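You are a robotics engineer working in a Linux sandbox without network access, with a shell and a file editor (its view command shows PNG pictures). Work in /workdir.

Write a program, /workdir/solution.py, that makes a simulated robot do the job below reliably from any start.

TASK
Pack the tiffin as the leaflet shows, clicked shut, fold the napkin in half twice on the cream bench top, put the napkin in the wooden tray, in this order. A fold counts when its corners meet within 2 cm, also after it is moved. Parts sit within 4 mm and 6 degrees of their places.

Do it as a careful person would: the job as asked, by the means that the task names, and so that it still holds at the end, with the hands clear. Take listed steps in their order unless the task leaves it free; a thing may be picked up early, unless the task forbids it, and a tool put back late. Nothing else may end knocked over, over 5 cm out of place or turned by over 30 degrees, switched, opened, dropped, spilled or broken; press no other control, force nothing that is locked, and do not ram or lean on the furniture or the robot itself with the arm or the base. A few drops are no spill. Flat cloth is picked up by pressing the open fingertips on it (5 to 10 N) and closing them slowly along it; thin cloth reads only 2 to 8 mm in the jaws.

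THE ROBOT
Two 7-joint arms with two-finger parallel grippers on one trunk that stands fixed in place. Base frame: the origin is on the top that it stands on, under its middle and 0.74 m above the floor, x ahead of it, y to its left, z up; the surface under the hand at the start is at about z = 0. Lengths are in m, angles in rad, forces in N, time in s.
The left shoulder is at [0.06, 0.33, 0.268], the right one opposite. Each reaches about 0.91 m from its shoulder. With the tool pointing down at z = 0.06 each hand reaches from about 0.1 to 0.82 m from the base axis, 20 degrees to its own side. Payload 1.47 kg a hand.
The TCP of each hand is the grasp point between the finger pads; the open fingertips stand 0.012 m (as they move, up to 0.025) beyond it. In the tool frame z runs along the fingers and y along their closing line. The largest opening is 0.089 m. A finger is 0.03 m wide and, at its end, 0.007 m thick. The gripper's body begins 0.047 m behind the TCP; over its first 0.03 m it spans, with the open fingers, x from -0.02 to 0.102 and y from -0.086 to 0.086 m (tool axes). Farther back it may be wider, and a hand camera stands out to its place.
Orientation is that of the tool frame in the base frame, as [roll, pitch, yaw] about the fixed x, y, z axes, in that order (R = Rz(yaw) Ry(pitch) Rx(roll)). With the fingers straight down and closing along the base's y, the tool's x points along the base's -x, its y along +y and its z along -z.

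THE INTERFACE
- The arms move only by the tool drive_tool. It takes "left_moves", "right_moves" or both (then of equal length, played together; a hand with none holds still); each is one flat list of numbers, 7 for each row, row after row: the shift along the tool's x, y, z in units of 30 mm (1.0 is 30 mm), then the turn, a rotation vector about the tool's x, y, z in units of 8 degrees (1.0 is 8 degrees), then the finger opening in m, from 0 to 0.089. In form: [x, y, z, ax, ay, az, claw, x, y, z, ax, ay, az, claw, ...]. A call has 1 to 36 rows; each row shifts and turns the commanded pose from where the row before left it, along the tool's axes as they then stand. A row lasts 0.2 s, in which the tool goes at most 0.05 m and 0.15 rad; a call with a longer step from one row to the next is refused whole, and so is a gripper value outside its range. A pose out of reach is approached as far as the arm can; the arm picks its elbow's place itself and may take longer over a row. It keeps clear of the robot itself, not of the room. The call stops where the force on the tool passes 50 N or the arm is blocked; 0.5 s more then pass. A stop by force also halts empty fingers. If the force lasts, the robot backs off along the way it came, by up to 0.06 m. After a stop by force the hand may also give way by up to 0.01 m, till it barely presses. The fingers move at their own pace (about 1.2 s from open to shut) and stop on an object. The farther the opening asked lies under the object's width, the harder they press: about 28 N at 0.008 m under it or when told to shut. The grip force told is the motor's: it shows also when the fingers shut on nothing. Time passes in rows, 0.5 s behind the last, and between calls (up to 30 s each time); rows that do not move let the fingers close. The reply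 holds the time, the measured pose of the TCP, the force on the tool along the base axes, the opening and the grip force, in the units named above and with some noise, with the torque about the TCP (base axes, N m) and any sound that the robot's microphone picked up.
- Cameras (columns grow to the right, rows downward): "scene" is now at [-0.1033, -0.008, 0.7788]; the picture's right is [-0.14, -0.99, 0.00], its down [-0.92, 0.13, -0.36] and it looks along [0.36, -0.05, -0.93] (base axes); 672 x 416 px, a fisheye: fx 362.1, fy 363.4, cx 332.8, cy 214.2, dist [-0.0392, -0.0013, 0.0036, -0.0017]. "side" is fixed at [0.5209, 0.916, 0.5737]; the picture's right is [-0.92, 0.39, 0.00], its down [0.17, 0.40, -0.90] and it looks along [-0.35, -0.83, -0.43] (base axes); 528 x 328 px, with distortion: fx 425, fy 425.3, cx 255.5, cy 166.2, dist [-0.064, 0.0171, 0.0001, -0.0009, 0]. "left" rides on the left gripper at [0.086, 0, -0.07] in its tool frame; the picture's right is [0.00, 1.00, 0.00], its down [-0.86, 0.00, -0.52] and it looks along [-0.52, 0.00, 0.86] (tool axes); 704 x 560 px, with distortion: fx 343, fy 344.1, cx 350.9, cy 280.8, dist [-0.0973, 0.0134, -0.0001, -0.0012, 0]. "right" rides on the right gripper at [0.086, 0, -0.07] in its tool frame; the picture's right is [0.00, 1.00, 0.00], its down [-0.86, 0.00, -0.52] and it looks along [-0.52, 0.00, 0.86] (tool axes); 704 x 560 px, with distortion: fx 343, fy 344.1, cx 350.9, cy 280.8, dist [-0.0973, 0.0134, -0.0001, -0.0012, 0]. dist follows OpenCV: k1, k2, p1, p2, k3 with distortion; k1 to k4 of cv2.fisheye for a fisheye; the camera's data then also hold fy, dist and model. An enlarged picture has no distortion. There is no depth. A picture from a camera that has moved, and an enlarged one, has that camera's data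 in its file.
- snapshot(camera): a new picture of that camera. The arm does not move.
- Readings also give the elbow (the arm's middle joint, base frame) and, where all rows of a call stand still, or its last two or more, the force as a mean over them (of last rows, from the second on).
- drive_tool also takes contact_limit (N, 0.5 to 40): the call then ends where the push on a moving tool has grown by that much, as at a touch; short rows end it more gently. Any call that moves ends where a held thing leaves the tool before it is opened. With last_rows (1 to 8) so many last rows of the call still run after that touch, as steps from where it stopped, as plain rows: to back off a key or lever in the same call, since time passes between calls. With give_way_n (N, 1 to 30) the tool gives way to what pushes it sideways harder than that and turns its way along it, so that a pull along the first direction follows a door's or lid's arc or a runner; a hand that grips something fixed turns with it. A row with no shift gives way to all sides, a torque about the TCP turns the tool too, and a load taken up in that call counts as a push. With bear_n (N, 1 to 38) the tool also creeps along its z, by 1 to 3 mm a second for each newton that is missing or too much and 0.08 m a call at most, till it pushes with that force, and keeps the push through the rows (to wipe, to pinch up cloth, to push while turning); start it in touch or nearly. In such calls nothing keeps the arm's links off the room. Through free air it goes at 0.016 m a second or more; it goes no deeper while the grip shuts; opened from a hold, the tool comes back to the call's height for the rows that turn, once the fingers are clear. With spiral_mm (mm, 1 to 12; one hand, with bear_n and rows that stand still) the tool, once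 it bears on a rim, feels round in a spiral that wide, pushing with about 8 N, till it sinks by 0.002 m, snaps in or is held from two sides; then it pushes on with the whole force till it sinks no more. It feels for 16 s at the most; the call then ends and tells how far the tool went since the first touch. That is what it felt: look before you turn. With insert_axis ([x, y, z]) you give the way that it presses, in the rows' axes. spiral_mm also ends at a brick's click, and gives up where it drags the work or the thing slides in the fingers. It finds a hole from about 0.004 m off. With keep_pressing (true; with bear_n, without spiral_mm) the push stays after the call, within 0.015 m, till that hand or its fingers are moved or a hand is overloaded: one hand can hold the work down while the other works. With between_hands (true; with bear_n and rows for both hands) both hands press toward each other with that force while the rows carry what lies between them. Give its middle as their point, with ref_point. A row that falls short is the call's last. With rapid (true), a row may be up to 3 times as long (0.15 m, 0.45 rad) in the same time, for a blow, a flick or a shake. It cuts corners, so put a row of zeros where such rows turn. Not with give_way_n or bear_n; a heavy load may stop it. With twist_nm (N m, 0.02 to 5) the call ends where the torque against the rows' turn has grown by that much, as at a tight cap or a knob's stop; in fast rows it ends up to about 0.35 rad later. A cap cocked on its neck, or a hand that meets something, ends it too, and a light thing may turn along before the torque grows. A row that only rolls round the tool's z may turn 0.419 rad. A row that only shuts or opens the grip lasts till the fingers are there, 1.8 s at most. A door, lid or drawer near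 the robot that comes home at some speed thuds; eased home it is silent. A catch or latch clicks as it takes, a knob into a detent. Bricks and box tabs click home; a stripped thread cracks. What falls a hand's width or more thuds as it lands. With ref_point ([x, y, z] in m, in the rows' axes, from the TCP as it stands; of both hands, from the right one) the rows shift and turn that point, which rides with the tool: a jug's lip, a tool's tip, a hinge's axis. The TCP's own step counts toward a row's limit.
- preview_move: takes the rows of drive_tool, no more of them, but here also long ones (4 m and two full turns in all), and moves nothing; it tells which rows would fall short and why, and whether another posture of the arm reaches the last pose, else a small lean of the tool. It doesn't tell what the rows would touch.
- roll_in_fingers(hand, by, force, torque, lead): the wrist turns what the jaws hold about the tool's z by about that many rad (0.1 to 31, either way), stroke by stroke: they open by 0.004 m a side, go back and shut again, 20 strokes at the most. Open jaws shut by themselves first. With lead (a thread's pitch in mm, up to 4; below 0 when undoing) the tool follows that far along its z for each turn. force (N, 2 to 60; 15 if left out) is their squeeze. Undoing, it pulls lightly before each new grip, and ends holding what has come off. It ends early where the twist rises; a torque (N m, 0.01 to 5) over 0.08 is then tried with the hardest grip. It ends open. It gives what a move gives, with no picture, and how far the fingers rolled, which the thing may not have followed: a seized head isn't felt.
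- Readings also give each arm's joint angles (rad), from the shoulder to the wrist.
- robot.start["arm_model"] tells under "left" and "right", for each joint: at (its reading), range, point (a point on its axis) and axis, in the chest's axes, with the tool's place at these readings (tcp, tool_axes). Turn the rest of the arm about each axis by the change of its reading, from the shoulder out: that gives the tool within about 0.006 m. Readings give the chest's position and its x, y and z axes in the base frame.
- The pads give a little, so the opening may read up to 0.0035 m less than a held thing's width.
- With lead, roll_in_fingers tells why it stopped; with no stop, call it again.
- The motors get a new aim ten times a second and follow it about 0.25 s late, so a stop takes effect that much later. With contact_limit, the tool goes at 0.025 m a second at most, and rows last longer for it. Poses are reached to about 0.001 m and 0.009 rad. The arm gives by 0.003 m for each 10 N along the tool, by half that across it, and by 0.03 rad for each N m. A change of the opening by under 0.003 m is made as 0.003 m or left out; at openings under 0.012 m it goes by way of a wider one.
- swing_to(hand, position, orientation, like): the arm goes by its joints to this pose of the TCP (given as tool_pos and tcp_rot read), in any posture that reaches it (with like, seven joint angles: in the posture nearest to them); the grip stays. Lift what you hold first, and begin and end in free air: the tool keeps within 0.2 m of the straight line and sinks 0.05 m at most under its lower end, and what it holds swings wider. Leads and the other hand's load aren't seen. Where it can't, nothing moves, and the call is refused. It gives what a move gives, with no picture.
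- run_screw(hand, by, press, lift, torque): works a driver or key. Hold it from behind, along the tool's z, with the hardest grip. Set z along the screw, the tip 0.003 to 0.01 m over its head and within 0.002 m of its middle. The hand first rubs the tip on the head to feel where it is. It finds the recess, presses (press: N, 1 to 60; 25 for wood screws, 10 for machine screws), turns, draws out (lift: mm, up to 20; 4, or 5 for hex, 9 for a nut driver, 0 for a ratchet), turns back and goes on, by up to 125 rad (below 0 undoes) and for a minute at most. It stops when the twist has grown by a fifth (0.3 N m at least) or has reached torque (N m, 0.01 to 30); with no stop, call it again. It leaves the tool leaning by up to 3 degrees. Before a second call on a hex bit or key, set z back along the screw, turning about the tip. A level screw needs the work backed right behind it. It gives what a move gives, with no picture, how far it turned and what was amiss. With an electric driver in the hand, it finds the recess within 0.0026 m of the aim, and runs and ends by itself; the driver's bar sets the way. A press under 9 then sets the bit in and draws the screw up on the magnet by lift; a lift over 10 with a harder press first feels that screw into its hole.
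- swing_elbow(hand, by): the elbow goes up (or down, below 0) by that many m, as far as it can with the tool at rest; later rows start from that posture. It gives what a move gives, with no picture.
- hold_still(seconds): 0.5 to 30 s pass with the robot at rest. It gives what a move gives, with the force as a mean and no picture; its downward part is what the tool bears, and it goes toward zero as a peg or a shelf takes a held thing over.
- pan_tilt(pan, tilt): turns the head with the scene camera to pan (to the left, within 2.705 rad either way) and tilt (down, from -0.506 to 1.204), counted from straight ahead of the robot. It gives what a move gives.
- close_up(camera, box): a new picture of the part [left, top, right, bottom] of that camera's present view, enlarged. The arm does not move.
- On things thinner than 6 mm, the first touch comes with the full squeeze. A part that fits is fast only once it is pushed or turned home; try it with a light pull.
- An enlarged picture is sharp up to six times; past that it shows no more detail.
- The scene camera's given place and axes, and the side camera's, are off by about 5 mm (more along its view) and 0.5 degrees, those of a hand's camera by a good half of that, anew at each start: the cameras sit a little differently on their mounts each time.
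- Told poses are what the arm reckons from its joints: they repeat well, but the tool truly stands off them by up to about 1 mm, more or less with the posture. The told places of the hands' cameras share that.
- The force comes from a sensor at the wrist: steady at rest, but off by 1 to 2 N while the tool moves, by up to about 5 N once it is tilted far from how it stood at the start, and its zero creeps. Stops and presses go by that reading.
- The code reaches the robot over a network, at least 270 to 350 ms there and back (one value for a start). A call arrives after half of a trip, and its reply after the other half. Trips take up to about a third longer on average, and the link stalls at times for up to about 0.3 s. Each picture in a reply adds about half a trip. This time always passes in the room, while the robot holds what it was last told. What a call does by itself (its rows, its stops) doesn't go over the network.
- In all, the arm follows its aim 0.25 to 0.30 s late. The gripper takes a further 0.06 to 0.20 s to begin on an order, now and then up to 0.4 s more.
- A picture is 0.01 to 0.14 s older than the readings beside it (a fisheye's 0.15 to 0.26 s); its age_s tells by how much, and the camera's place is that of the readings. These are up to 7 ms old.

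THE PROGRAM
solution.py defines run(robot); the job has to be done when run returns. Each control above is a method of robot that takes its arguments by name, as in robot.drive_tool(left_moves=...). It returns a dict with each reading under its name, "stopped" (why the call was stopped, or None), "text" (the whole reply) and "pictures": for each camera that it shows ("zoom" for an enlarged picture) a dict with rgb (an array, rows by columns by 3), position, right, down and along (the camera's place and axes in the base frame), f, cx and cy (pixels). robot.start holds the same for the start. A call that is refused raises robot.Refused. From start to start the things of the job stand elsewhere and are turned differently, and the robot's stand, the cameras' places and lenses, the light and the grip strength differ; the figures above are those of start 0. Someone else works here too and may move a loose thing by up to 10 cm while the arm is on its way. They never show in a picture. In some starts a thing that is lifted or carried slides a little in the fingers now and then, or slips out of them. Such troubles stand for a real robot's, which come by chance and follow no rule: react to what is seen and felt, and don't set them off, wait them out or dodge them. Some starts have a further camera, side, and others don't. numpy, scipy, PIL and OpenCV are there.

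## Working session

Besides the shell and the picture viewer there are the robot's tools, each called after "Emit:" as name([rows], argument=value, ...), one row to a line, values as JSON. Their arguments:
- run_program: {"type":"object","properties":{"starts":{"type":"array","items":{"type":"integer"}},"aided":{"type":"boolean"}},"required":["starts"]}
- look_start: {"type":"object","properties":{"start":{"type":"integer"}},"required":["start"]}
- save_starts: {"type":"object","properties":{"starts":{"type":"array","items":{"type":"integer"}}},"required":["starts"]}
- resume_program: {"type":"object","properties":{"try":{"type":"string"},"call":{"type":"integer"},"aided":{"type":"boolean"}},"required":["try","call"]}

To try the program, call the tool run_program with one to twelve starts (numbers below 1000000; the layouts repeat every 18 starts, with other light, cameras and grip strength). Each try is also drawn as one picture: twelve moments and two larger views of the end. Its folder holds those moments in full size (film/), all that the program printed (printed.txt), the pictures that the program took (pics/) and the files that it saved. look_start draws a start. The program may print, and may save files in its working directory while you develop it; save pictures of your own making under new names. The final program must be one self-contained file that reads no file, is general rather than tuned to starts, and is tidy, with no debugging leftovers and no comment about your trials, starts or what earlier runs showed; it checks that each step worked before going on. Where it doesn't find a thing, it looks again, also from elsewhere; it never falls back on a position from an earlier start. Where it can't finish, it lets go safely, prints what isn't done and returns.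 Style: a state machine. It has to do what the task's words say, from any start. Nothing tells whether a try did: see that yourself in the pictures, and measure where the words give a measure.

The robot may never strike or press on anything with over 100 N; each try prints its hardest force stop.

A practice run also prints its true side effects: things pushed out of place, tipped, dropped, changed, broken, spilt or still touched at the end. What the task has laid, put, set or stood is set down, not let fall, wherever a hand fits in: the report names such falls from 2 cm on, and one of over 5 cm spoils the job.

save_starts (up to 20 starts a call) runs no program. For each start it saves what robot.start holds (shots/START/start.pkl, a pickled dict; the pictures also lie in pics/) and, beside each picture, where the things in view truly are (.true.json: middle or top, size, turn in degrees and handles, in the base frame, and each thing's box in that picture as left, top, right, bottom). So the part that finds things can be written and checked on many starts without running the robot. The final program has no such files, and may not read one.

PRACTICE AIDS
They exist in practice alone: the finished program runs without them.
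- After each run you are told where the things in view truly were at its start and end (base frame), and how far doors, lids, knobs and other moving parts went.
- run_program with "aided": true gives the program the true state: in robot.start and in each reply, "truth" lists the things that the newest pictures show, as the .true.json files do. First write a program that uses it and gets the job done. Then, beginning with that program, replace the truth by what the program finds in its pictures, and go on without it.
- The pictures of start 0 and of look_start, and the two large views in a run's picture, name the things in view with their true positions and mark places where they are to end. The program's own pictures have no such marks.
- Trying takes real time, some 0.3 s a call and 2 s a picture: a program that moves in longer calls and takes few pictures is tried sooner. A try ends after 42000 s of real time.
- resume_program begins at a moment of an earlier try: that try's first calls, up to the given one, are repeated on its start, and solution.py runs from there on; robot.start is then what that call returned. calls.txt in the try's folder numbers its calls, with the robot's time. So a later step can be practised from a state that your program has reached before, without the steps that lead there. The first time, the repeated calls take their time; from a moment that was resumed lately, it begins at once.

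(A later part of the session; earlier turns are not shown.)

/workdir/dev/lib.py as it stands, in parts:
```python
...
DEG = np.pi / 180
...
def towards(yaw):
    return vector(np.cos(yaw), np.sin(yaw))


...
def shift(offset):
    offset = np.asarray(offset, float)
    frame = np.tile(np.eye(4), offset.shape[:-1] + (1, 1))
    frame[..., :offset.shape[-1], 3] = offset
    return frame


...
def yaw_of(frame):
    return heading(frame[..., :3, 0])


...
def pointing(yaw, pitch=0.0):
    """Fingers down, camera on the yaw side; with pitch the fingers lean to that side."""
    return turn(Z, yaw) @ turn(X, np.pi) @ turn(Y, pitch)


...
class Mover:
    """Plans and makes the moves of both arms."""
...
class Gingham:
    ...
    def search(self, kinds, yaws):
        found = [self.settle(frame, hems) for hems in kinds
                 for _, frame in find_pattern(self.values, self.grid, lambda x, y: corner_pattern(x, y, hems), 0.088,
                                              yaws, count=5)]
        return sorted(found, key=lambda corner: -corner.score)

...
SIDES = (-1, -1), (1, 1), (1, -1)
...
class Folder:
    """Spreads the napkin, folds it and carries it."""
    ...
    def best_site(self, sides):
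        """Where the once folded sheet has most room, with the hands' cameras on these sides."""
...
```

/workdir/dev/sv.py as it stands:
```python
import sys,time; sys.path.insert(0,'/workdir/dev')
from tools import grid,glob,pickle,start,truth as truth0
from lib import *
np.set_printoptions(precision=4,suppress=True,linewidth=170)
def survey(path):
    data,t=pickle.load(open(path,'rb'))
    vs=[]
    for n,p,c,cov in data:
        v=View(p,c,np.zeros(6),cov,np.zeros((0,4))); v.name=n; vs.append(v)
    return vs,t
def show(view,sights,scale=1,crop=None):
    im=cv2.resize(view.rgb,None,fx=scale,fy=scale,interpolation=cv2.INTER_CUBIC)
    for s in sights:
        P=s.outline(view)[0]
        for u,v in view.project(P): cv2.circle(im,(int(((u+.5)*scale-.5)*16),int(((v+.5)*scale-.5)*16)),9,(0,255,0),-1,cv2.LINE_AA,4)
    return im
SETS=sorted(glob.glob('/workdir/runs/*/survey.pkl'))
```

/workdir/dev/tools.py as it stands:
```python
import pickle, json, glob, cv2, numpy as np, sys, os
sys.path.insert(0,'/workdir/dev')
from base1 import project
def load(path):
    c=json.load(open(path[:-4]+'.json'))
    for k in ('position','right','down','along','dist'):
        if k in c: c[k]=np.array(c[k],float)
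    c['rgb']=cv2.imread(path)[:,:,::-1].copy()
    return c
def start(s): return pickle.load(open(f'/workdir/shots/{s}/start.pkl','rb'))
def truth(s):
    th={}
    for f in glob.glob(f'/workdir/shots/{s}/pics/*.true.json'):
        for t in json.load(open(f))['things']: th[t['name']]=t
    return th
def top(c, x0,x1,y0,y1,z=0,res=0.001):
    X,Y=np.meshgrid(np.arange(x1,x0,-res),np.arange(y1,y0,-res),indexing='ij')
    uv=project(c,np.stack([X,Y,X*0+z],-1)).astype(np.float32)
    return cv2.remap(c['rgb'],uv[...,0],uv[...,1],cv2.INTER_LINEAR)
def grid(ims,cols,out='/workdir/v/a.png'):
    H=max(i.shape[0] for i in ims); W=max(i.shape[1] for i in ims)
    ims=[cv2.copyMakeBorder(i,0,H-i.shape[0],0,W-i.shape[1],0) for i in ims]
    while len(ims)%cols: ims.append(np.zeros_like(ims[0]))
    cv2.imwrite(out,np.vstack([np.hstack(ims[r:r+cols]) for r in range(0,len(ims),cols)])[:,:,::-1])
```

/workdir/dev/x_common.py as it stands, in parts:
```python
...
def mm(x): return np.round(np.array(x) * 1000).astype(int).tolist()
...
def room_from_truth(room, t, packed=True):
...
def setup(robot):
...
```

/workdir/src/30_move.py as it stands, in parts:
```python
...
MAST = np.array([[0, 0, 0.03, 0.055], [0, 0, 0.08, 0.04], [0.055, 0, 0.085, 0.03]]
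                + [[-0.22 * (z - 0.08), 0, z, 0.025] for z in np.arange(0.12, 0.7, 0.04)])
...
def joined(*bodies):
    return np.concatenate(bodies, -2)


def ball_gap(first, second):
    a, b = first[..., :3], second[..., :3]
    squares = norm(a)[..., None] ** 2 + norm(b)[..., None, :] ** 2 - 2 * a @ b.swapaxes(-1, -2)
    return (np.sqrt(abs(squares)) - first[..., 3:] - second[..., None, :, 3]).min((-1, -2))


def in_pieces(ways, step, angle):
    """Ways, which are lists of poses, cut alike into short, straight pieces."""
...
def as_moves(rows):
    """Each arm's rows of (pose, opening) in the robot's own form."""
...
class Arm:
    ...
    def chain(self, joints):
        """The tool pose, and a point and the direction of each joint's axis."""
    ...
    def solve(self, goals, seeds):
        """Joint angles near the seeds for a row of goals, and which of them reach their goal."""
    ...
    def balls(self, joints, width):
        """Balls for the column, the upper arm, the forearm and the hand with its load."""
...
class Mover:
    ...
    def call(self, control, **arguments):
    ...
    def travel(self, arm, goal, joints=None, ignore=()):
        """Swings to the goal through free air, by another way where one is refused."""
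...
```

```bash
cd /workdir && cat src/20_see.py src/35_eyes.py src/45_gingham.py
```

```text
# ------------------------------------------------------------------ seeing

class View:
    """A picture, its camera, and the parts of the robot that may be in the way."""

    def __init__(self, picture, carrier, mount, cover, load):
        self.picture, self.rgb = picture, np.asarray(picture['rgb'], np.uint8)
        axes = np.array([picture[key] for key in ('right', 'down', 'along')]).T
        self.carrier, self.told = carrier, inverse(carrier) @ pose(picture['position'], axes)
        self.remount(mount)
        self.cover, self.load = cover[norm(cover[:, :3] - self.eye) > cover[:, 3] + 0.012], load
        self.tones = cv2.GaussianBlur(np.log(self.rgb.astype(np.float32) + 20), (0, 0), 0.9)
        self.grain = 0.003 + 3 * np.median(norm(self.tones[1:, :] - self.tones[:-1, :]))
        self.edges = edge_field(self.tones, self.grain)

    def remount(self, mount):
        """Shifts and turns the camera on its carrier."""
        self.camera = self.carrier @ nudged(self.told, mount)
        self.eye = place_of(self.camera)

    def project(self, points):
        lens, local = self.picture, (points - self.eye) @ self.camera[:3, :3]
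        x, y, depth = local[..., 0], local[..., 1], np.maximum(local[..., 2], 1e-3)
        if lens.get('model') == 'fisheye':
            away = np.hypot(x, y) + 1e-12
            angle = np.arctan2(away, depth)
            gain = angle * np.polyval([*lens['dist'][::-1], 1], angle ** 2) / away
            x, y = x * gain, y * gain
        else:
            k1, k2, p1, p2, k3 = lens.get('dist', np.zeros(5))
            x, y = np.clip(x / depth, -9, 9), np.clip(y / depth, -9, 9)
            square = x * x + y * y
            gain = np.polyval([k3, k2, k1, 1], np.minimum(square, 3))
            x, y = (x * gain + 2 * p1 * x * y + p2 * (square + 2 * x * x),
                    y * gain + 2 * p2 * x * y + p1 * (square + 2 * y * y))
        return np.stack([lens['cx'] + lens['f'] * x, lens['cy'] + lens.get('fy', lens['f']) * y], -1)

    def scale(self, point):
        """Pixels for a metre at this point."""
        return self.picture['f'] / max((point - self.eye) @ self.camera[:3, 2], 0.03)

    def inside(self, pixels):
        return ((pixels > 3) & (pixels < np.array(self.rgb.shape[1::-1]) - 4)).all(-1)

    def sees(self, points, held=False):
        balls = self.cover if held else np.vstack([self.cover, self.load])
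        rays, centres = points - self.eye, balls[:, :3] - self.eye
        lengths = norm(rays)[:, None]
        along = rays @ centres.T / lengths
        nearest = np.clip(along, 0, lengths)
        aside = norm(centres) ** 2 - 2 * nearest * along + nearest ** 2
        return (aside > (balls[:, 3] + 0.002) ** 2).all(1) & self.inside(self.project(points))

    def colours(self, points):
        return sample(self.rgb, self.project(points)).astype(float)

    def flattened(self, grid):
        """The picture redrawn on a grid of points, and where it really shows them."""
        coarse = grid[::4, ::4]
        seen = self.sees(coarse.reshape(-1, 3)).reshape(coarse.shape[:2]).astype(np.uint8)
        seen = cv2.resize(cv2.erode(seen, None), grid.shape[1::-1], interpolation=cv2.INTER_NEAREST)
        return self.colours(grid).astype(np.float32), seen > 0


def nudged(frame, change):
    return shift(place_of(frame) + change[:3]) @ spin(change[3:]) @ turn_of(frame)


def sample(image, pixels):
    flat = np.asarray(pixels, np.float32).reshape(-1, 2)
    padded = np.resize(flat, (len(flat) // 1024 + 1, 1024, 2))
    values = cv2.remap(image, padded, None, cv2.INTER_LINEAR, borderMode=cv2.BORDER_REPLICATE)
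    return values.reshape(-1, *image.shape[2:])[:len(flat)].reshape(*pixels.shape[:-1], *image.shape[2:])


def edge_field(tones, grain):
    """Cosine and sine of twice each pixel's edge direction, fading where the edge is within the grain."""
    dx, dy = (cv2.Sobel(tones, cv2.CV_32F, *order) / 8 for order in ((1, 0), (0, 1)))
    xx, yy, xy = (dx * dx).sum(2), (dy * dy).sum(2), (dx * dy).sum(2)
    return np.dstack([xx - yy, 2 * xy]) / (xx + yy + np.float32(grain) ** 2)[..., None]


def level_grid(low, high, height, pitch):
    x, y = np.meshgrid(np.arange(low[0], high[0], pitch), np.arange(low[1], high[1], pitch))
    return np.dstack([x, y, np.full_like(x, height)])


def peaks(scores, count, spacing):
    """Row and column of the highest local maxima."""
    scores = scores.astype(np.float32)
    rows, columns = np.nonzero(scores == cv2.dilate(scores, np.ones((2 * spacing + 1,) * 2, np.uint8)))
    return [(rows[i], columns[i]) for i in np.argsort(-scores[rows, columns])[:count]]


def find_circles(view, low, high, height, radii, count):
    """Likely middles of level, concentric circles."""
    pitch = 0.00125
    grid = level_grid(low, high, height, pitch)
    image, seen = view.flattened(grid)
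    field = edge_field(cv2.GaussianBlur(np.log(image + 20), (0, 0), 1.0), view.grain) * seen[..., None]
    reach = int(max(radii) / pitch) + 3
    y, x = np.mgrid[-reach:reach + 1, -reach:reach + 1] * pitch
    band = sum(np.exp(-0.5 * ((np.hypot(x, y) - radius) / pitch) ** 2) for radius in radii)
    twice = 2 * np.arctan2(y, x)
    scores = sum(cv2.filter2D(field[..., i], -1, band * wave(twice) / band.sum(), borderType=cv2.BORDER_CONSTANT)
                 for i, wave in enumerate((np.cos, np.sin)))
    return [grid[peak] for peak in peaks(scores, count, 6)]


def find_pattern(values, grid, pattern, reach, yaws, count=1):
    """Poses on the grid at which the values look most like pattern(x, y), with their scores."""
    pitch = grid[0, 1, 0] - grid[0, 0, 0]
    y, x = np.mgrid[-int(reach / pitch):int(reach / pitch) + 1, -int(reach / pitch):int(reach / pitch) + 1] * pitch
    scores = []
    for yaw in yaws:
        kernel = pattern(x * np.cos(yaw) + y * np.sin(yaw), y * np.cos(yaw) - x * np.sin(yaw)).astype(np.float32)
        kernel /= np.where(kernel > 0, kernel[kernel > 0].sum(), 1e-9 - kernel[kernel < 0].sum())
        scores.append(cv2.filter2D(values.astype(np.float32), -1, kernel, borderType=cv2.BORDER_CONSTANT))
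    best, which = np.max(scores, 0), np.argmax(scores, 0)
    return [(best[peak], upright(grid[peak], yaws[which[peak]])) for peak in peaks(best, count, 5)]


# Outlines are rows of a point, the line's direction there and a weight. A shape
# is a function that gives the outline as seen from an eye, in the thing's own frame.

def lines(points, directions, weights=1.0):
    points = np.asarray(points, float)
    return np.c_[points, unit(np.broadcast_to(directions, points.shape)), np.broadcast_to(weights, len(points))]


def circle(radius, centre, weight=1.0):
    count = int(np.clip(radius / 0.0007, 10, 64))
    outward = towards(np.arange(count) * 2 * np.pi / count)
    return lines(centre + radius * outward, np.cross(Z, outward), weight)


def polygon(corners, count, weight=1.0):
    corners, shares = np.array(corners, float), (np.arange(count)[:, None] + 0.5) / count
    return np.vstack([lines(a + shares * (b - a), b - a, weight) for a, b in zip(corners, np.roll(corners, -1, 0))])


def rectangle(centre, half_x, half_y, count, weight=1.0):
    return polygon(centre + np.array([[1, 1, 0], [-1, 1, 0], [-1, -1, 0], [1, -1, 0]]) * [half_x, half_y, 0],
                   count, weight)


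def rod(eye, path, radius):
    along = unit(np.gradient(path, axis=0))
    aside = unit(np.cross(along, eye - path))
    return np.vstack([lines(path + side * radius * aside, along) for side in (1, -1)])


def block(eye, centre, half):
    """The outer contour of a box."""
    faces, found = eye - centre, []
    for a, one, two in product(range(3), (1, -1), (1, -1)):
        b, c = (a + 1) % 3, (a + 2) % 3
        count = max(3, int(half[a] / 0.003))
        points = np.zeros((count, 3))
        points[:, a], points[:, b], points[:, c] = (np.arange(count) + 0.5) / count * 2 - 1, one, two
        if (one * faces[b] > half[b]) != (two * faces[c] > half[c]):
            found.append(lines(centre + points * half, np.eye(3)[a]))
    return np.vstack(found)


def can(eye, radius, foot, height, near_top=1.0):
    """An upright cylinder: its top edge, the near half of its bottom edge, and its flanks."""
    top, bottom = circle(radius, foot + height * Z), circle(radius, foot, 0.6)
    near = ((top[:, :2] - foot[:2]) * (eye[:2] - top[:, :2])).sum(1) > 0
    top[near, 6] = near_top
    away = norm(eye[:2] - foot[:2])
    spread = np.arccos(min(1.0, radius / (away + 1e-9)))
    heights = np.arange(0.004, height - 0.002, 0.005)[:, None] * Z
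    flanks = [lines(foot + radius * towards(heading(eye - foot) + side * spread) + heights, Z,
                    np.clip(away / radius - 1.3, 0, 1)) for side in (1, -1)]
    return np.vstack([top, bottom[near], *flanks])


def unscreened(eye, outline, radius, foot, height):
    """The outline without what an upright cylinder hides."""
    start, ray = outline[:, :3] - foot, eye - outline[:, :3]
    limit = (height - start[:, 2]) / np.where(ray[:, 2] > 1e-6, ray[:, 2], 1e-6)
    share = np.clip(-(start[:, :2] * ray[:, :2]).sum(1) / (norm(ray[:, :2]) ** 2 + 1e-12), 0, np.maximum(limit, 0))
    return outline[(limit < 0) | (norm(start[:, :2] + share[:, None] * ray[:, :2]) > radius)]


@dataclass
class Sighting:
    """A shape at a pose; spread tells how far each of its shifts and turns may be off."""
    shape: object
    pose: np.ndarray
    spread: tuple = (0.005, 0.005, 0.0005, 0.002, 0.002, 0.05)
    held: bool = False

    def outline(self, view):
        """Points in the base frame, the picture's directions across the lines there, and weights."""
        own = self.shape(apply(inverse(self.pose), view.eye))
        points, along = apply(self.pose, own[:, :3]), own[:, 3:6] @ self.pose[:3, :3].T
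        keep = view.sees(points, self.held) & (own[:, 6] > 0)
        points, along = points[keep], along[keep]
        across = unit(view.project(points + 1e-4 * along) - view.project(points))[:, ::-1] * [1, -1]
        return points, across, own[keep, 6], own[:, 6].sum()

    def scores(self, views, shifts, slack=0.0):
        """How well the outline lies on edges of the pictures, up to 1, for each shift."""
        total, count = np.zeros(len(shifts)), 1e-9
        for view in views:
            points, across, weights, whole = self.outline(view)
            if len(points):
                blur = slack * view.scale(points.mean(0))
                edges = cv2.GaussianBlur(view.edges, (0, 0), blur) if blur > 0.5 else view.edges
                twice = np.c_[across[:, 0] ** 2 - across[:, 1] ** 2, 2 * across[:, 0] * across[:, 1]]
                total += (sample(edges, view.project(points + shifts[:, None])) * twice).sum(2) @ weights
                count += weights.sum()
        return total / max(count, 0.3 * whole)

    def score(self, views):
        return self.scores(views, np.zeros((1, 3)))[0]

    def scan(self, views, reach, step=0.0012):
        """Shifts the sighting level, to where its outline fits best."""
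        shifts = level_grid((-reach, -reach), (reach + 1e-6, reach + 1e-6), 0, step).reshape(-1, 3)
        scores = self.scores(views, shifts, step / 2)
        self.pose = shift(shifts[scores.argmax()]) @ self.pose
        return scores.max()


def edges_near(view, pixels, across, reach):
    """For each pixel, how far across its line the likeliest edge lies, and how distinct that is."""
    step = max(0.5, reach / 10)
    offsets = np.arange(-reach - 2 * step, reach + 2.01 * step, step)
    profile = np.mean([sample(view.tones, (pixels + aside * across[:, ::-1] * [1, -1])[:, None]
                              + offsets[:, None] * across[:, None]) for aside in (-2, 0, 2)], axis=0)
    slope = norm(profile[:, 2:] - profile[:, :-2]) / (2 * step)
    before, at, after = slope[:, :-2], slope[:, 1:-1], slope[:, 2:]
    merit = np.minimum(at, 6 * view.grain) * np.exp(-(offsets[2:-2] / reach) ** 2) * (at >= before) * (at > after)
    best = np.arange(len(pixels)), merit.argmax(1)
    fine = 0.5 * (before[best] - after[best]) / (before[best] - 2 * at[best] + after[best] - 1e-9)
    return (offsets[2:-2][best[1]] + step * np.clip(fine, -1, 1),
            np.clip(at[best] / view.grain - 0.4, 0, 1) * (merit[best] > 0))


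def fit(views, sightings, reach=0.003, mount=None):
    """Moves the sightings onto the edges of the pictures. Given a mount, that is fitted too and returned."""
    spreads = np.concatenate([sighting.spread for sighting in sightings] + [[0.003] * 3 + [0.005] * 3])
    moved = np.zeros(len(spreads))
    for share in (1, 1, 0.6, 0.6, 0.35, 0.35, 0.2, 0.2, 0.2):
        normal, right = np.diag(spreads ** -2.0), -moved / spreads ** 2
        for view, (i, sighting) in product(views, enumerate(sightings)):
            points, across, weights, _ = sighting.outline(view)
            if len(points) < 4:
                continue
            pixels, scale = view.project(points), view.scale(points.mean(0))
            window = max(2.0, share * reach * scale)
            misses, clarity = edges_near(view, pixels, across, window)
            weights = weights * clarity / (1 + (2.5 * misses / window) ** 2) / (0.5 + 0.0005 * scale) ** 2
            pull = np.array([((view.project(points + 1e-5 * axis) - pixels) * across).sum(1) / 1e-5
                             for axis in (X, Y, Z)]).T
            jacobian = np.zeros((len(points), len(spreads)))
            jacobian[:, 6 * i:6 * i + 6] = np.c_[pull, np.cross(points - sighting.pose[:3, 3], pull)]
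            if mount is not None:
                axes = view.carrier[:3, :3]
                jacobian[:, -6:] = -np.c_[pull @ axes, np.cross(points - view.eye, pull) @ axes]
            normal += jacobian.T * weights @ jacobian
            right += jacobian.T @ (weights * misses)
        step = np.linalg.solve(normal, right)
        moved += step
        for sighting, change in zip(sightings, step.reshape(-1, 6)):
            sighting.pose = nudged(sighting.pose, change)
        if mount is not None:
            mount = mount + step[-6:]
            for view in views:
                view.remount(mount)
    return mount


LEAFLET_HALF, LEAFLET_TOP, LEAFLET_LEAN = 0.21, 0.266, 36 * DEG
TRAY_HALF, TRAY_WALL, TRAY_TOP, TRAY_FLOOR = 0.113, 0.008, 0.022, 0.005
BOARD_HALF, BOARD_TOP = np.array([0.17, 0.125]), 0.009

def bench_colour(view):
    """The colour of the brighter, nearly colourless half of the picture."""
    colours = view.rgb[::4, ::4].reshape(-1, 3).astype(float)
    colours = colours[colours.min(1) > 0.6 * colours.max(1)]
    return np.median(colours[colours.sum(1) >= np.median(colours.sum(1))], axis=0)


class Eyes:
    """Takes pictures, and knows how each camera sits on its mount and tints what it sees."""

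    def __init__(self, mover):
        self.mover = mover
        self.mounts = {name: np.zeros(6) for name in ('left', 'right', 'scene')}
        self.whites = {}
        self.plain = {name: self.view(name, mover.robot.start['pictures'][name]) for name in ('left', 'right')}

    def carrier(self, camera):
        return {'left': self.mover.left.pose, 'right': self.mover.right.pose, 'scene': np.eye(4)}[camera]

    def view(self, camera, picture):
        arms = self.mover.left, self.mover.right
        cover = [MAST[:3]] + [arm.body()[:-len(arm.load) or None] for arm in arms]
        load = np.vstack([moved_balls(arm.pose, arm.load) for arm in arms])
        view = View(picture, self.carrier(camera), self.mounts[camera], np.vstack(cover), load)
        view.white = self.whites.setdefault(camera, bench_colour(view))
        return view

    def look(self, camera):
        self.plain[camera] = self.view(camera, self.mover.call('snapshot', camera=camera)['pictures'][camera])
        return self.plain[camera]

    def close_up(self, camera, point, radius):
        """An enlarged picture of the ball around this point."""
        plain = self.plain[camera]
        point = apply(plain.carrier @ inverse(self.carrier(camera)), point)
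        size = np.array(plain.rgb.shape[1::-1])
        half = np.clip(radius * plain.scale(point), 45, size.min() / 2 - 1)
        middle = np.clip(plain.project(point), half, size - half)
        box = [int(value) for value in (*(middle - half), *(middle + half))]
        return self.view(camera, self.mover.call('close_up', camera=camera, box=box)['pictures']['zoom'])

    def look_at(self, arm, point, radius, distance=0.3, lean=10 * DEG, yaw=None):
        """Brings the hand's camera over the point and takes an enlarged picture."""
        yaw = yaw_of(arm.pose) if yaw is None else yaw
        farther, aside = choices((0, 0.06), np.arange(-180, 180, 20) * DEG)
        goals = viewing(point, yaw + aside, distance + farther, lean)
        gaps, postures = self.mover.plan(arm, [goals], arm.opening)
        best = best_of(gaps, np.minimum(gaps, 0.02) - 0.01 * abs(aside) - 0.2 * farther, 'the camera cannot get there')
        self.mover.travel(arm, goals[best], postures[best])
        return self.close_up(arm.name, point, radius)

# ------------------------------------------------------- seeing the napkin

SIDE = 0.30
PERIOD, STRIPE = 0.0311, 0.0105
FIRST_STRIPE = {'red': 0.0, 'white': 0.0202}
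HEMS = list(product(FIRST_STRIPE, repeat=2))


def disc(size):
    return cv2.getStructuringElement(cv2.MORPH_ELLIPSE, (size, size))


def stripes_in(image, white):
    """1 on narrow bands that are redder than what lies around them, else 0, whatever the shade."""
    red, green, blue = np.moveaxis(np.log(cv2.GaussianBlur(image, (0, 0), 0.7) / white + 0.08), -1, 0)
    redness = np.maximum(red - green - np.maximum(green - blue, 0), -0.05).astype(np.float32)
    ground = cv2.morphologyEx(cv2.GaussianBlur(redness, (0, 0), 1.5), cv2.MORPH_OPEN, disc(19))
    return np.clip((redness - cv2.blur(np.minimum(ground, 0.06), (9, 9)) - 0.045) / 0.06, 0, 1)


def on_stripe(distance, hem):
    return abs((distance - FIRST_STRIPE[hem] + PERIOD / 2) % PERIOD - PERIOD / 2) < STRIPE / 2


def corner_pattern(x, y, hems, size=0.062, margin=0.034, outside=0.25):
    """The napkin's corner, lying in the quarter of positive x and y: stripes 1, white and bench below 0."""
    near = (x < size) & (y < size) & (x > -margin) & (y > -margin)
    cloth = np.where(on_stripe(x, hems[0]) | on_stripe(y, hems[1]), 1.0, -1.0)
    return near * np.where((x > 0) & (y > 0), cloth, -outside)


@dataclass
class Corner:
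    """A corner of the napkin: its hems run along the pose's x and y; hems tells the colour of each."""
    pose: np.ndarray
    hems: tuple
    score: float

    def precedes(self, other):
        """Whether the other one can be the next corner along this one's y."""
        return self.hems[0] == other.hems[1] and self.hems[1] != other.hems[0]


class Gingham:
    """The napkin's stripes as seen from above."""

    def __init__(self, view, centre, reach, height=0.002):
        self.grid = level_grid(centre - reach, centre + reach, height, 0.0015)
        image, seen = view.flattened(self.grid)
        self.values, self.seen = (stripes_in(image, view.white) * seen).astype(np.float32), seen.astype(np.float32)

    def at(self, points, image=None):
        image = self.values if image is None else image
        return sample(image, (points[..., :2] - self.grid[0, 0, :2]) / 0.0015)

    def mask(self):
        stripes = cv2.morphologyEx((self.values > 0.5).astype(np.uint8), cv2.MORPH_OPEN, np.ones((2, 2)))
        filled = cv2.morphologyEx(stripes, cv2.MORPH_CLOSE, disc(21))
        _, labels, stats, _ = cv2.connectedComponentsWithStats(filled)
        return labels == 1 + stats[1:, cv2.CC_STAT_AREA].argmax() if len(stats) > 1 else filled > 0

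    def cloth(self):
        """The points that the napkin covers."""
        return self.grid[self.mask()]

    def rim(self, depth):
        """Points all round the napkin, so far inside its outline."""
        inner = cv2.distanceTransform(self.mask().astype(np.uint8), cv2.DIST_L2, 5) * 0.0015 > depth
        pixels = np.vstack(cv2.findContours(inner.astype(np.uint8), cv2.RETR_EXTERNAL, cv2.CHAIN_APPROX_NONE)[0])
        return self.grid[pixels[::6, 0, 1], pixels[::6, 0, 0]] * [1, 1, 0]

    def slide(self, frame, own, weights, reach, swing):
        """The pose near this one at which the weighted points gather the most, and that sum."""
        shifts = level_grid((-reach, -reach), (reach * 1.01, reach * 1.01), 0, reach / 3).reshape(-1, 1, 3)
        frames = frame @ turn(Z, np.linspace(-swing, swing, 7))
        scores = self.at(apply(frames, own)[:, None] + shifts) @ weights
        turned, shifted = np.unravel_index(scores.argmax(), scores.shape)
        return shift(shifts[shifted, 0]) @ frames[turned], scores.max()

    def settle(self, frame, hems):
        """The corner that fits best near this pose. Its score is 1 for a flat corner on a bare top."""
        own = level_grid((-0.034, -0.034), (0.062, 0.062), 0, 0.0013).reshape(-1, 3)
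        weights, seen = corner_pattern(own[:, 0], own[:, 1], hems), self.at(apply(frame, own), self.seen) > 0.5
        parts = [seen & part for part in (weights == 1, weights == -1, (own[:, :2] < -0.003).any(1))]
        weights = sum(factor * part / max(part.sum(), 600) for factor, part in zip((1, -1, -2), parts))
        frame, score = self.slide(frame, own, weights, 0.003, 4 * DEG)
        return Corner(frame, hems, score)

    def face(self, frame, hems):
        """The top layer's corner near this pose, by its stripes alone. Its score is that of its least flat patch."""
        own = level_grid((0.001, 0.001), (2 * PERIOD, 2 * PERIOD), 0, 0.0013).reshape(-1, 3)
        signs = corner_pattern(own[:, 0], own[:, 1], hems, size=1)
        for reach, swing in ((0.014, 12 * DEG), (0.004, 3 * DEG)):
            frame = self.slide(frame, own, signs - signs.mean(), reach, swing)[0]
        values, patches = self.at(apply(frame, own)), (own[:, :2] // PERIOD) @ [1, 2]
        return Corner(frame, hems, min(values[(patches == i) & (signs > 0)].mean()
                                       - values[(patches == i) & (signs < 0)].mean() for i in range(4)))

    def overhang(self, corner):
        """How far the lower layers stand out beyond the two hems of this corner."""
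        x, y, _ = local(corner.pose, self.cloth())
        return np.array([-np.quantile(np.r_[one[abs(other - 0.02) < 0.03], 0.05], 0.005)
                         for one, other in ((x, y), (y, x))])

    def search(self, kinds, yaws):
        found = [self.settle(frame, hems) for hems in kinds
                 for _, frame in find_pattern(self.values, self.grid, lambda x, y: corner_pattern(x, y, hems), 0.088,
                                              yaws, count=5)]
        return sorted(found, key=lambda corner: -corner.score)

    def corner_near(self, frame, kinds, reach):
        found = self.search(kinds, yaw_of(frame) + np.arange(-24, 25, 6) * DEG)
        return next((corner for corner in found if apart(corner.pose, frame) < 1.4 * reach), Corner(frame, kinds[0], 0))

    def corners(self):
        """The corners that lie flat and free, the clearest first."""
        kept = []
        for corner in self.search(HEMS, np.arange(0, 360, 6) * DEG):
            if all(apart(corner.pose, other.pose) > 0.05 for other in kept):
                kept.append(corner)
        return kept
```

```bash
cd /workdir && cat dev/x_common.py dev/e_fold.py dev/t8.py dev/x_resume.py dev/build.sh dev/lastpics.sh; cat dev/big.py
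```

```text
import os
np.set_printoptions(precision=3, suppress=True, linewidth=200)
class Spy:
    def __init__(self, m, robot):
        self.t = {t['name']: t for t in robot.start.get('truth', [])}; self.m = m; call = m.call
        def spy(control, **kw):
            r = call(control, **kw)
            for t in r.get('truth', []): self.t[t['name']] = t
            if 'time_s' in r: self.time = r['time_s']
            self.text = r['text']
            return r
        m.call = spy
    def corners(self, cam='scene'):
        self.m.call('snapshot', camera=cam); return np.array(self.t['napkin']['own_corners'])
def spread(c): return norm(c[:, None] - c).max()
def mm(x): return np.round(np.array(x) * 1000).astype(int).tolist()
START = int(os.getcwd().split('start')[-1]) if 'start' in os.getcwd() else 0
def room_from_truth(room, t, packed=True):
    k = t['tiffin carrier']; C = upright([*k['centre'][:2], 0], k['yaw']*DEG) @ shift([-0.011, 0.022, 0])
    f = lambda x, y: tuple(apply(C, [x, y, 0])[:2])
    room.tubes['carrier'] = [(*f(0, 0), -1, 0.058, 0.008), (*f(0, -0.0785), -1, 0.023, 0.012), (*f(0.0744, 0), -1, 0.013, 0.037), (*f(0.0507, 0), -1, 0.007, 0.155), (*f(-0.0507, 0), -1, 0.007, 0.155)]
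    room.tubes['tiffin'] = [(*f(0, 0), -1, 0.06, 0.185), (*f(0, -0.0785), -1, 0.023, 0.045), (*f(0.0744, 0), -1, 0.015, 0.125)]
    k = t['napkin tray']; room.tray = upright([*k['top'][:2], 0], k['yaw']*DEG)
    k = t.get('yellow chopping board', {'centre': [0.3, 0.525], 'yaw': -90}); room.board = upright([*k['centre'][:2], 0], (k['yaw']+90)*DEG)
    k = t['leaflet']; room.leaflet = upright([*k['centre'][:2], 0], (k['yaw']+90)*DEG) @ shift([-0.0965, 0, 0])
    room.right = t['cream bench top']['top'][1] - 0.6; room.front = t['cream bench top']['top'][0] + 0.38
    return C
def why(m, arm, goals, width, ignore=(), partner=NOBODY):
    goals = in_pieces([goals], 0.1, 0.6)[0]; out = []
    for swing in (0, 1, -1):
        joints = arm.seeds(goals[0][None], swing)
        for n, g in enumerate(goals):
            joints, ok = arm.solve(g[None], joints)
            if not ok[0]: out.append(f'ik@{n}/{len(goals)} {np.round(joints[0], 1)}'); break
            column, upper, fore, hand = arm.balls(joints[0], width); links = np.vstack([upper, fore])
            terms = dict(hand=m.room.gap(hand, ignore), links=m.room.gap(links) - 0.01, self=ball_gap(hand, np.vstack([column, upper, MAST])) - 0.012, mast=ball_gap(links, MAST) - 0.015, fore=ball_gap(fore, column) + 0.01, partner=ball_gap(np.vstack([links, hand]), partner) - 0.016)
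            k = min(terms, key=terms.get)
            if terms[k] < 0: out.append(f'{k}{mm(terms[k])}@{n}/{len(goals)}'); break
        else: return 'ok'
    return ','.join(out)
def setup(robot):
    m = Mover(robot); s = Spy(m, robot); e = Eyes(m); f = Folder(m, e)
    room_from_truth(m.room, s.t)
    def note(*a):
        c = s.corners() if a[0] in ('back', 'over', 'done', 'done2', 'hung', 'done3') else None
        if c is not None:
            c = apply(inverse(f.sheet), c)
            if a[0] in ('hung', 'done3'): c = c - c.mean(0)
        print(*a, *([] if c is None else [str(mm(c)).replace(' ', '')]), *([mm(spread(c))] if a[0] in ('done2', 'done3') else []), end='\n' if a[0] in ('done', 'done2', 'done3') else '; ')
        return c
    f.note = note
    return m, s, e, f
import traceback
def run(robot):
  m, s, e, f = setup(robot)
  f.middle = np.array(s.t['napkin']['centre']) * [1, 1, 0]
  for n in range(4):
    try:
        g, cs = f.inspect(); K = np.array(s.t['napkin']['own_corners'])
        print(round(s.time), [(round(float(k.score), 2), int(norm(K - place_of(k.pose)).argmin()), mm(norm(K - place_of(k.pose)).min())) for k in cs], end=' ')
        pairs = [(a, b) for a, b in product(cs, repeat=2) if a.precedes(b) and abs(apart(a.pose, b.pose) - 0.29) < 0.025]
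        if n and pairs:
            f.first_fold(pairs); f.second_fold(); f.stow(); return
        f.spread(g, cs, () if n else ['tiffin']); print()
    except Exception as x:
        print('EXC', [l.split('line ')[1] for l in traceback.format_exc().splitlines() if 'solution.py' in l][1:4], str(x)[:150])
        if not isinstance(x, Setback) or hasattr(f, 'tops') or min(a.opening for a in m.arms) < 0.01: return
        if max(a.pose[2, 3] for a in m.arms) < 0.2: return
# offline: plan the first spread in all layouts, using the start-1 picture shifted to each layout
from t10 import *
import lib; lib.mm=mm
class Rb: pass
class Stop(Exception): pass
v=vw('/workdir/runs/022_start1/pics/004_zoom.png'); v.white=bench_colour(v); c1=np.array(truth0(1)['cream bench top']['top'])
g=Gingham(v,np.array([0.356,-0.18,0]),0.27); cs0=[k for k in g.corners()[:4] if k.score>0.65]; grid0=g.grid.copy()
for s in map(int,sys.argv[1:]):
    t=truth0(s); d=np.array(t['cream bench top']['top'])-c1
    t.setdefault('yellow chopping board',{'centre':[0.35+d[0],0.275+d[1]],'yaw':-90})
    if 'napkin tray' not in t: print(s,'no tray'); continue
    rb=Rb(); rb.start=start(s); m=Mover(rb); C=room_from_truth(m.room,t); f=Folder(m,None); t0=time.time()
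    g.grid=grid0+d; cs=[Corner(shift(d)@k.pose,k.hems,k.score) for k in cs0]
    def travel(arm,goal,joints=None,ignore=()):
        if joints is None: joints=m.plan(arm,[goal],arm.opening)[1][0]
        r=next(m.routes(arm,goal,joints,ignore),None); out.append('X' if r is None else f'{r[0]}/{len(r[1])}/{r[2]}'); arm.joints,arm.pose,arm.aim=joints,goal,goal
    out=[]; m.travel=travel; m.allows=lambda *a:True; m.rows=lambda *a,**k:None; f.both=lambda *a,**k:None
    def note(*a): print(s,*a[1:],'from corners',mm([norm(np.array(p)/1000-k.pose[:2,3]) for p,k in zip(a[-1],cs)]),np.round([x[1] for x in f.sites.values()],3),end=' '); raise Stop
    f.note=note; m.rest(m.right)
    try: f.spread(g,cs,['tiffin'])
    except Stop: m.rest(m.left); print(out,round(time.time()-t0))
    except Setback as x: print(s,x)
import pickle, traceback
RUN = int(os.getcwd().split('/')[-1][:3])
def resumed(robot):
    s0 = pickle.load(open(f'/workdir/shots/{START % 18}/start.pkl', 'rb'))
    st = dict(s0); st.update({k: v for k, v in robot.start.items() if k not in ('pictures', 'truth')})
    sys_t = {}
    import glob, json
    for f in glob.glob(f'/workdir/shots/{START % 18}/pics/*.true.json'):
        for t in json.load(open(f))['things']: sys_t[t['name']] = t
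    st['truth'] = list(sys_t.values()); robot.start = st
    m, s, e, f = setup(robot)
    for arm in m.arms: arm.opening = 0.0 if arm.width < 0.01 else arm.opening
    return m, s, e, f
def release(m, holds, widths, height, force=None, roll=0.0):
    m.drive({arm: [jaws(*hold, 0, height, roll)] for arm, hold in holds.items()}, step=0.01)
    opt = dict(bear_n=force) if force else {}
    m.rows({arm: [(jaws(*hold, w, height, roll), w) for w in widths] for arm, hold in holds.items()}, **opt)
    m.drive({arm: [jaws(*hold, arm.opening, 0.08, roll)] for arm, hold in holds.items()}, step=0.02)
def ramp(w): return [0, 0, 0] + list(np.arange(0.012, w, 0.006)) + [w, w, w]
#!/bin/bash
cd /workdir; cat src/*.py > dev/lib.py; cat dev/lib.py "$@" > solution.py; python3 -m py_compile solution.py
#!/bin/bash
# lastpics.sh cols size n(last per run) runs...
cd /workdir; c=$1; z=$2; n=$3; shift 3
python3 dev/mont.py v/a.png $c $z $(for r in "$@"; do ls runs/${r}*/pics/*{zoom,right}.png 2>/dev/null | sort | tail -$n; done)
python3 -c "
import cv2,numpy as np
i=cv2.imread('v/a.png'); cv2.imwrite('v/a.png',(255*(i/255.)**0.7).astype(np.uint8))"
# montage of the wide hand-camera zooms of a run, redrawn from above: big.py run starts...
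import sys; sys.path.insert(0,'/workdir/dev')
from tools import *
run=sys.argv[1]; cols=int(sys.argv[2]); rows=[]
for s in sys.argv[3:]:
    t=truth(int(s)%18); by=t['cream bench top']['top'][1]; bx=t['cream bench top']['top'][0]-0.332; ims=[]
    for f in sorted(glob.glob(f'/workdir/runs/{run}_start{s}/pics/*zoom.png')):
        c=load(f)
        if c['rgb'].shape[0]/c['f']*c['position'][2]>0.33:
            im=top(c,0.04+bx,0.56+bx,by-0.38,by+0.1,res=0.002); cv2.putText(im,s+':'+f.split('/')[-1][:3],(3,14),0,0.5,(0,255,0),1); ims.append(im)
    rows+=ims
grid(rows,cols)
```

```bash
cd /workdir && dev/build.sh dev/x_common.py dev/e_fold.py && cat dev/t10.py | head -20 && cat > dev/t11.py <<'EOF'
from t10 import *
import lib; lib.mm=mm
class Rb: pass
for s in (0,17,1):
  t=truth0(s)
  t.setdefault('yellow chopping board',{'centre':[0.35,0.175],'yaw':-90})
  for aloof in (0.125,0.1,0.0):
    rb=Rb(); rb.start=start(s); m=Mover(rb); C=room_from_truth(m.room,t); f=Folder(m,None); m.aloof=aloof
    print(s,aloof,[(mm(x[0][:2,3]),round(yaw_of(x[0])/DEG),round(x[1],3)) for x in [f.best_site(sd) for sd in SIDES]], mm(C[:2,3]), mm(m.room.tray[:2,3]))
EOF
cd dev && python3 t11.py
```

```text
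from sv import *
from tools import load
exec(open('x_common.py').read())
def vw(f):
    c=load(f); v=View(c,np.eye(4),np.zeros(6),NOBODY,np.zeros((0,4))); return v
if __name__=='__main__':
  for f,w,c in (('022_start2/pics/059_zoom.png',0,(0.3,-0.03)),('022_start5/pics/053_zoom.png',0,(0.29,-0.03))):
    v=vw('/workdir/runs/'+f); v.white=bench_colour(v); g=Gingham(v,np.array([*c,0]),0.27)
    print([(k.hems,round(float(k.score),2),mm(place_of(k.pose))) for k in g.corners()[:6]])
0 0.125 [([305, -245], -90, np.float64(-1.0)), ([305, -245], -90, np.float64(-1.0)), ([305, -245], -90, np.float64(-1.0))] [346, -77] [311, -555]
0 0.1 [([305, -245], -90, np.float64(-1.0)), ([305, -245], -90, np.float64(-1.0)), ([305, -245], -90, np.float64(-1.0))] [346, -77] [311, -555]
0 0.0 [([290, -230], -90, np.float64(0.054)), ([305, -230], -100, np.float64(0.055)), ([305, -230], -100, np.float64(0.052))] [346, -77] [311, -555]
17 0.125 [([140, 142], -160, np.float64(-1.0)), ([140, 142], -160, np.float64(-1.0)), ([140, 142], -160, np.float64(-1.0))] [333, 256] [264, -183]
17 0.1 [([140, 142], -160, np.float64(-1.0)), ([140, 142], -160, np.float64(-1.0)), ([140, 142], -160, np.float64(-1.0))] [333, 256] [264, -183]
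17 0.0 [([140, 142], -160, np.float64(-1.0)), ([140, 142], -160, np.float64(-1.0)), ([140, 142], -160, np.float64(-1.0))] [333, 256] [264, -183]
1 0.125 [([290, -99], -130, np.float64(0.047)), ([290, -129], -100, np.float64(-1.0)), ([335, -69], -100, np.float64(0.025))] [293, 40] [317, -454]
1 0.1 [([290, -84], -120, np.float64(0.058)), ([335, -99], -110, np.float64(0.049)), ([335, -99], -110, np.float64(0.049))] [293, 40] [317, -454]
1 0.0 [([275, -129], -90, np.float64(0.069)), ([275, -129], -90, np.float64(0.069)), ([275, -129], -90, np.float64(0.069))] [293, 40] [317, -454]
```

```bash
cd /workdir && cat > dev/e_prev.py <<'EOF'
import pickle, re
def run(robot):
    m, s, e, f = setup(robot)
    m.travel(m.right, shift((0.42, -0.36, 0.25)) @ pointing(0, 0.0))
    out = []
    for yaw in (0, 180, -90, 90):
        try: m.travel(m.left, shift((0.3, -0.05, 0.27)) @ pointing(yaw * DEG))
        except Setback as x: print(yaw, x); continue
        for z, a in product((0.03, 0.1, 0.17, 0.24, 0.32), (10, 35, 60)):
            d = towards(a * DEG); c = np.array([0.06, -0.33, z])
            goals = [shift(c + r * d) @ pointing(yaw * DEG) for r in np.arange(0.26, 0.085, -0.005)]
            mv = as_moves({m.left: [(g, 0.03) for g in goals]})
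            r = m.call('preview_move', **{k: v.ravel().tolist() for k, v in mv.items()})
            out.append((yaw, z, a, goals, m.left.joints, m.right.joints, r['text']))
    pickle.dump(out, open('prev.pkl', 'wb'))
    print(out[0][-1][:600])
EOF
dev/build.sh dev/x_common.py dev/e_prev.py
```

```text
(no output)
```

Emit:
run_program(starts=[0], aided=true)

```text
start 0: the program ran to its end; ended at 42 s after 65 calls; force stops 0; side effects: none; picture: runs/039_start0/film.png
truly, at the start (base frame, m): tiffin carrier middle [0.337, -0.1, 0.077], turned -47.0 degrees; yellow tin middle [0.459, 0.267, 0.029], turned -85.0 degrees; green tin middle [0.467, 0.115, 0.029], turned -90.0 degrees; red tin middle [0.35, 0.235, 0.029], turned -90.0 degrees; pickle pot middle [0.26, 0.272, 0.022], turned -90.0 degrees; steel cover middle [0.35, 0.115, 0.022], turned -90.0 degrees; tiffin spoon middle [0.209, 0.27, 0.066], turned -90.0 degrees; salt pot middle [0.26, 0.208, 0.027], turned -90.0 degrees; pickle lid middle [0.26, 0.145, 0.016], turned 90.0 degrees; carrying handle middle [0.113, 0.155, 0.007], turned -118.0 degrees; salt lid middle [0.26, 0.077, 0.016], turned 90.0 degrees; napkin middle [0.356, -0.279, 0.014], its own corners [[0.338, -0.331, 0.001], [0.257, -0.278, 0.03], [0.316, -0.133, 0.001], [0.498, -0.3, 0.0]], 40% lying open; cream bench top top [0.332, -0.175, 0.0], turned 90.0 degrees; napkin tray top [0.311, -0.555, 0.005], turned -101.0 degrees; leaflet middle [0.589, -0.278, 0.133], turned -95.0 degrees; yellow chopping board middle [0.352, 0.175, 0.023], turned -90.0 degrees
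truly, at the end (base frame, m): tiffin carrier middle [0.337, -0.1, 0.077], turned -47.0 degrees; yellow tin middle [0.459, 0.267, 0.029], turned -85.0 degrees; green tin middle [0.467, 0.115, 0.029], turned -90.0 degrees; red tin middle [0.35, 0.235, 0.029], turned -90.0 degrees; pickle pot middle [0.26, 0.272, 0.022], turned -90.0 degrees; steel cover middle [0.35, 0.115, 0.022], turned -90.0 degrees; tiffin spoon middle [0.209, 0.27, 0.066], turned -90.0 degrees; salt pot middle [0.26, 0.208, 0.027], turned -90.0 degrees; pickle lid middle [0.26, 0.145, 0.016], turned 90.0 degrees; carrying handle middle [0.113, 0.155, 0.007], turned -118.0 degrees; salt lid middle [0.26, 0.077, 0.016], turned 90.0 degrees; napkin middle [0.356, -0.279, 0.014], its own corners [[0.338, -0.331, 0.001], [0.257, -0.278, 0.03], [0.316, -0.133, 0.001], [0.498, -0.3, 0.0]], 40% lying open; cream bench top top [0.332, -0.175, 0.0], turned 90.0 degrees; napkin tray top [0.311, -0.555, 0.005], turned -101.0 degrees; leaflet middle [0.589, -0.278, 0.133], turned -95.0 degrees; wooden tray middle [0.311, -0.555, 0.011], turned -101.0 degrees
left hand would fall short: row 28, 29, 30, 31, 32, 33, 34, 35 (row 28: the arm would meet the robot's body; short by 0.004 m and 0.0 rad; no clear posture reaches the last pose from here)
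```

```bash
cd /workdir/dev && cat > t12.py <<'EOF'
from t10 import *
import pickle,re
class Rb: pass
rb=Rb(); rb.start=start(0); m=Mover(rb)
for yaw,z,a,goals,jl,jr,text in pickle.load(open('/workdir/runs/039_start0/prev.pkl','rb')):
    k=re.search(r'\(row (\d+): ([^;]*);',text)
    if not k: print(yaw,z,a,'ok',end=' | '); continue
    n=int(k.group(1))-1; j=jl[None]
    for g in in_pieces([[m.left.chain(jl)[0],*goals[:n+1]]],0.03,0.3)[0]: j,ok=m.left.solve(g[None],j)
    col,up,fore,hand=m.left.balls(j[0],0.03); c2,u2,f2,h2=m.right.balls(jr,0.089)
    print(yaw,z,a,'r',260-5*n,k.group(2)[-12:],'h/col',mm(ball_gap(hand,c2)),'h/up',mm(ball_gap(hand,u2)),'h/fore',mm(ball_gap(hand,joined(f2,h2))),'l/all',mm(ball_gap(joined(up,fore),joined(c2,u2,f2,h2))),'mast',mm(ball_gap(hand,MAST)),mm(ball_gap(joined(up,fore),MAST)),'sh',mm(ball_gap(hand,np.r_[m.right.shoulder,0][None])))
EOF
python3 t12.py
```

```text
0 0.03 10 r 125 robot's body h/col 12 h/up 59 h/fore 141 l/all -26 mast 240 105 sh 76
0 0.03 35 r 120 he other arm h/col -4 h/up 20 h/fore 175 l/all -28 mast 187 119 sh 72
0 0.03 60 r 155 he other arm h/col -18 h/up 5 h/fore 204 l/all 21 mast 119 98 sh 106
0 0.1 10 r 120 he other arm h/col 8 h/up 54 h/fore 99 l/all -7 mast 247 113 sh 70
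0 0.1 35 r 120 he other arm h/col -1 h/up 19 h/fore 116 l/all -11 mast 198 134 sh 77
0 0.1 60 r 155 he other arm h/col -13 h/up 3 h/fore 152 l/all 26 mast 134 103 sh 111
0 0.17 10 r 120 he other arm h/col 6 h/up 49 h/fore 37 l/all 21 mast 272 118 sh 58
0 0.17 35 r 140 he other arm h/col -4 h/up 20 h/fore 60 l/all 38 mast 225 152 sh 89
0 0.17 60 r 165 he other arm h/col -12 h/up 6 h/fore 113 l/all 61 mast 163 110 sh 114
0 0.24 10 r 260 he other arm h/col 151 h/up 162 h/fore -54 l/all 0 mast 357 149 sh 210
0 0.24 35 r 110 he other arm h/col 15 h/up 1 h/fore 8 l/all 54 mast 248 145 sh 80
0 0.24 60 r 160 he other arm h/col 9 h/up -2 h/fore 69 l/all 91 mast 190 116 sh 106
0 0.32 10 r 260 he other arm h/col 179 h/up 170 h/fore -45 l/all 12 mast 379 113 sh 240
0 0.32 35 r 135 he other arm h/col 46 h/up 43 h/fore -13 l/all 57 mast 265 151 sh 118
0 0.32 60 r 130 he other arm h/col 6 h/up 13 h/fore 21 l/all 61 mast 208 128 sh 110
180 0.03 10 r 175 robot's body h/col 21 h/up 100 h/fore 100 l/all 16 mast 258 115 sh 126
180 0.03 35 r 130 he other arm h/col 2 h/up 27 h/fore 172 l/all -22 mast 185 116 sh 81
180 0.03 60 r 155 he other arm h/col -18 h/up 5 h/fore 204 l/all 19 mast 119 96 sh 106
180 0.1 10 r 170 he other arm h/col 13 h/up 95 h/fore 78 l/all 34 mast 264 121 sh 107
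180 0.1 35 r 125 robot's body h/col 2 h/up 22 h/fore 115 l/all -9 mast 197 130 sh 82
180 0.1 60 r 155 he other arm h/col -13 h/up 3 h/fore 152 l/all 25 mast 134 101 sh 111
180 0.17 10 r 175 he other arm h/col 15 h/up 70 h/fore 12 l/all 47 mast 290 127 sh 72
180 0.17 35 r 195 he other arm h/col 0 h/up 46 h/fore 51 l/all 74 mast 227 166 sh 115
180 0.17 60 r 170 he other arm h/col -13 h/up 19 h/fore 114 l/all 63 mast 159 108 sh 118
180 0.24 10 r 260 he other arm h/col 99 h/up 117 h/fore -54 l/all -1 mast 349 144 sh 159
180 0.24 35 r 175 he other arm h/col -6 h/up -2 h/fore 19 l/all 80 mast 235 165 sh 102
180 0.24 60 r 175 he other arm h/col 1 h/up -15 h/fore 80 l/all 101 mast 163 116 sh 120
180 0.32 10 r 260 he other arm h/col 128 h/up 121 h/fore -48 l/all 9 mast 350 121 sh 189
180 0.32 35 r 160 he other arm h/col 58 h/up 12 h/fore 5 l/all 71 mast 245 158 sh 140
180 0.32 60 r 155 he other arm h/col 20 h/up -4 h/fore 45 l/all 82 mast 182 126 sh 134
-90 0.03 10 r 160 robot's body h/col 42 h/up 87 h/fore 112 l/all 1 mast 260 103 sh 111
-90 0.03 35 r 125 he other arm h/col -1 h/up 24 h/fore 173 l/all -29 mast 195 107 sh 76
-90 0.03 60 r 155 he other arm h/col -18 h/up 5 h/fore 204 l/all 17 mast 130 94 sh 106
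-90 0.1 10 r 150 robot's body h/col 34 h/up 78 h/fore 85 l/all 15 mast 274 109 sh 104
-90 0.1 35 r 135 he other arm h/col 10 h/up 29 h/fore 112 l/all -2 mast 216 128 sh 92
-90 0.1 60 r 160 he other arm h/col -8 h/up 7 h/fore 153 l/all 28 mast 157 99 sh 113
-90 0.17 10 r 145 he other arm h/col 27 h/up 73 h/fore 28 l/all 39 mast 295 113 sh 86
-90 0.17 35 r 165 he other arm h/col 19 h/up 49 h/fore 54 l/all 52 mast 231 151 sh 117
-90 0.17 60 r 170 he other arm h/col -5 h/up 13 h/fore 114 l/all 63 mast 166 107 sh 86
-90 0.24 10 r 260 he other arm h/col 135 h/up 157 h/fore -54 l/all -1 mast 358 139 sh 194
-90 0.24 35 r 160 he other arm h/col 10 h/up 29 h/fore 22 l/all 76 mast 259 155 sh 109
-90 0.24 60 r 165 he other arm h/col -5 h/up 2 h/fore 73 l/all 93 mast 190 114 sh 88
-90 0.32 10 r 260 he other arm h/col 154 h/up 155 h/fore -47 l/all 8 mast 378 121 sh 215
-90 0.32 35 r 145 he other arm h/col 44 h/up 31 h/fore -6 l/all 63 mast 270 147 sh 125
-90 0.32 60 r 160 he other arm h/col 19 h/up 14 h/fore 49 l/all 85 mast 203 125 sh 136
90 0.03 10 r 160 robot's body h/col 42 h/up 87 h/fore 112 l/all 2 mast 219 105 sh 111
90 0.03 35 r 125 he other arm h/col -1 h/up 24 h/fore 173 l/all -35 mast 151 90 sh 76
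90 0.03 60 r 155 he other arm h/col -18 h/up 5 h/fore 203 l/all 10 mast 86 85 sh 106
90 0.1 10 r 150 robot's body h/col 34 h/up 78 h/fore 85 l/all 15 mast 228 108 sh 104
90 0.1 35 r 120 he other arm h/col 1 h/up 19 h/fore 116 l/all -21 mast 169 103 sh 77
90 0.1 60 r 155 he other arm h/col -13 h/up 3 h/fore 152 l/all 16 mast 111 90 sh 108
90 0.17 10 r 145 he other arm h/col 27 h/up 73 h/fore 28 l/all 38 mast 255 111 sh 87
90 0.17 35 r 165 he other arm h/col 19 h/up 49 h/fore 54 l/all 52 mast 207 151 sh 117
90 0.17 60 r 165 he other arm h/col -9 h/up 9 h/fore 113 l/all 55 mast 155 100 sh 110
90 0.24 10 r 260 he other arm h/col 135 h/up 157 h/fore -54 l/all -1 mast 348 141 sh 194
90 0.24 35 r 160 he other arm h/col 10 h/up 29 h/fore 22 l/all 76 mast 235 155 sh 109
90 0.24 60 r 165 he other arm h/col -4 h/up 3 h/fore 73 l/all 91 mast 170 110 sh 128
90 0.32 10 r 260 he other arm h/col 152 h/up 153 h/fore -45 l/all 13 mast 366 115 sh 214
90 0.32 35 r 145 he other arm h/col 44 h/up 30 h/fore -6 l/all 61 mast 244 141 sh 125
90 0.32 60 r 160 he other arm h/col 19 h/up 15 h/fore 49 l/all 83 mast 185 121 sh 143
```

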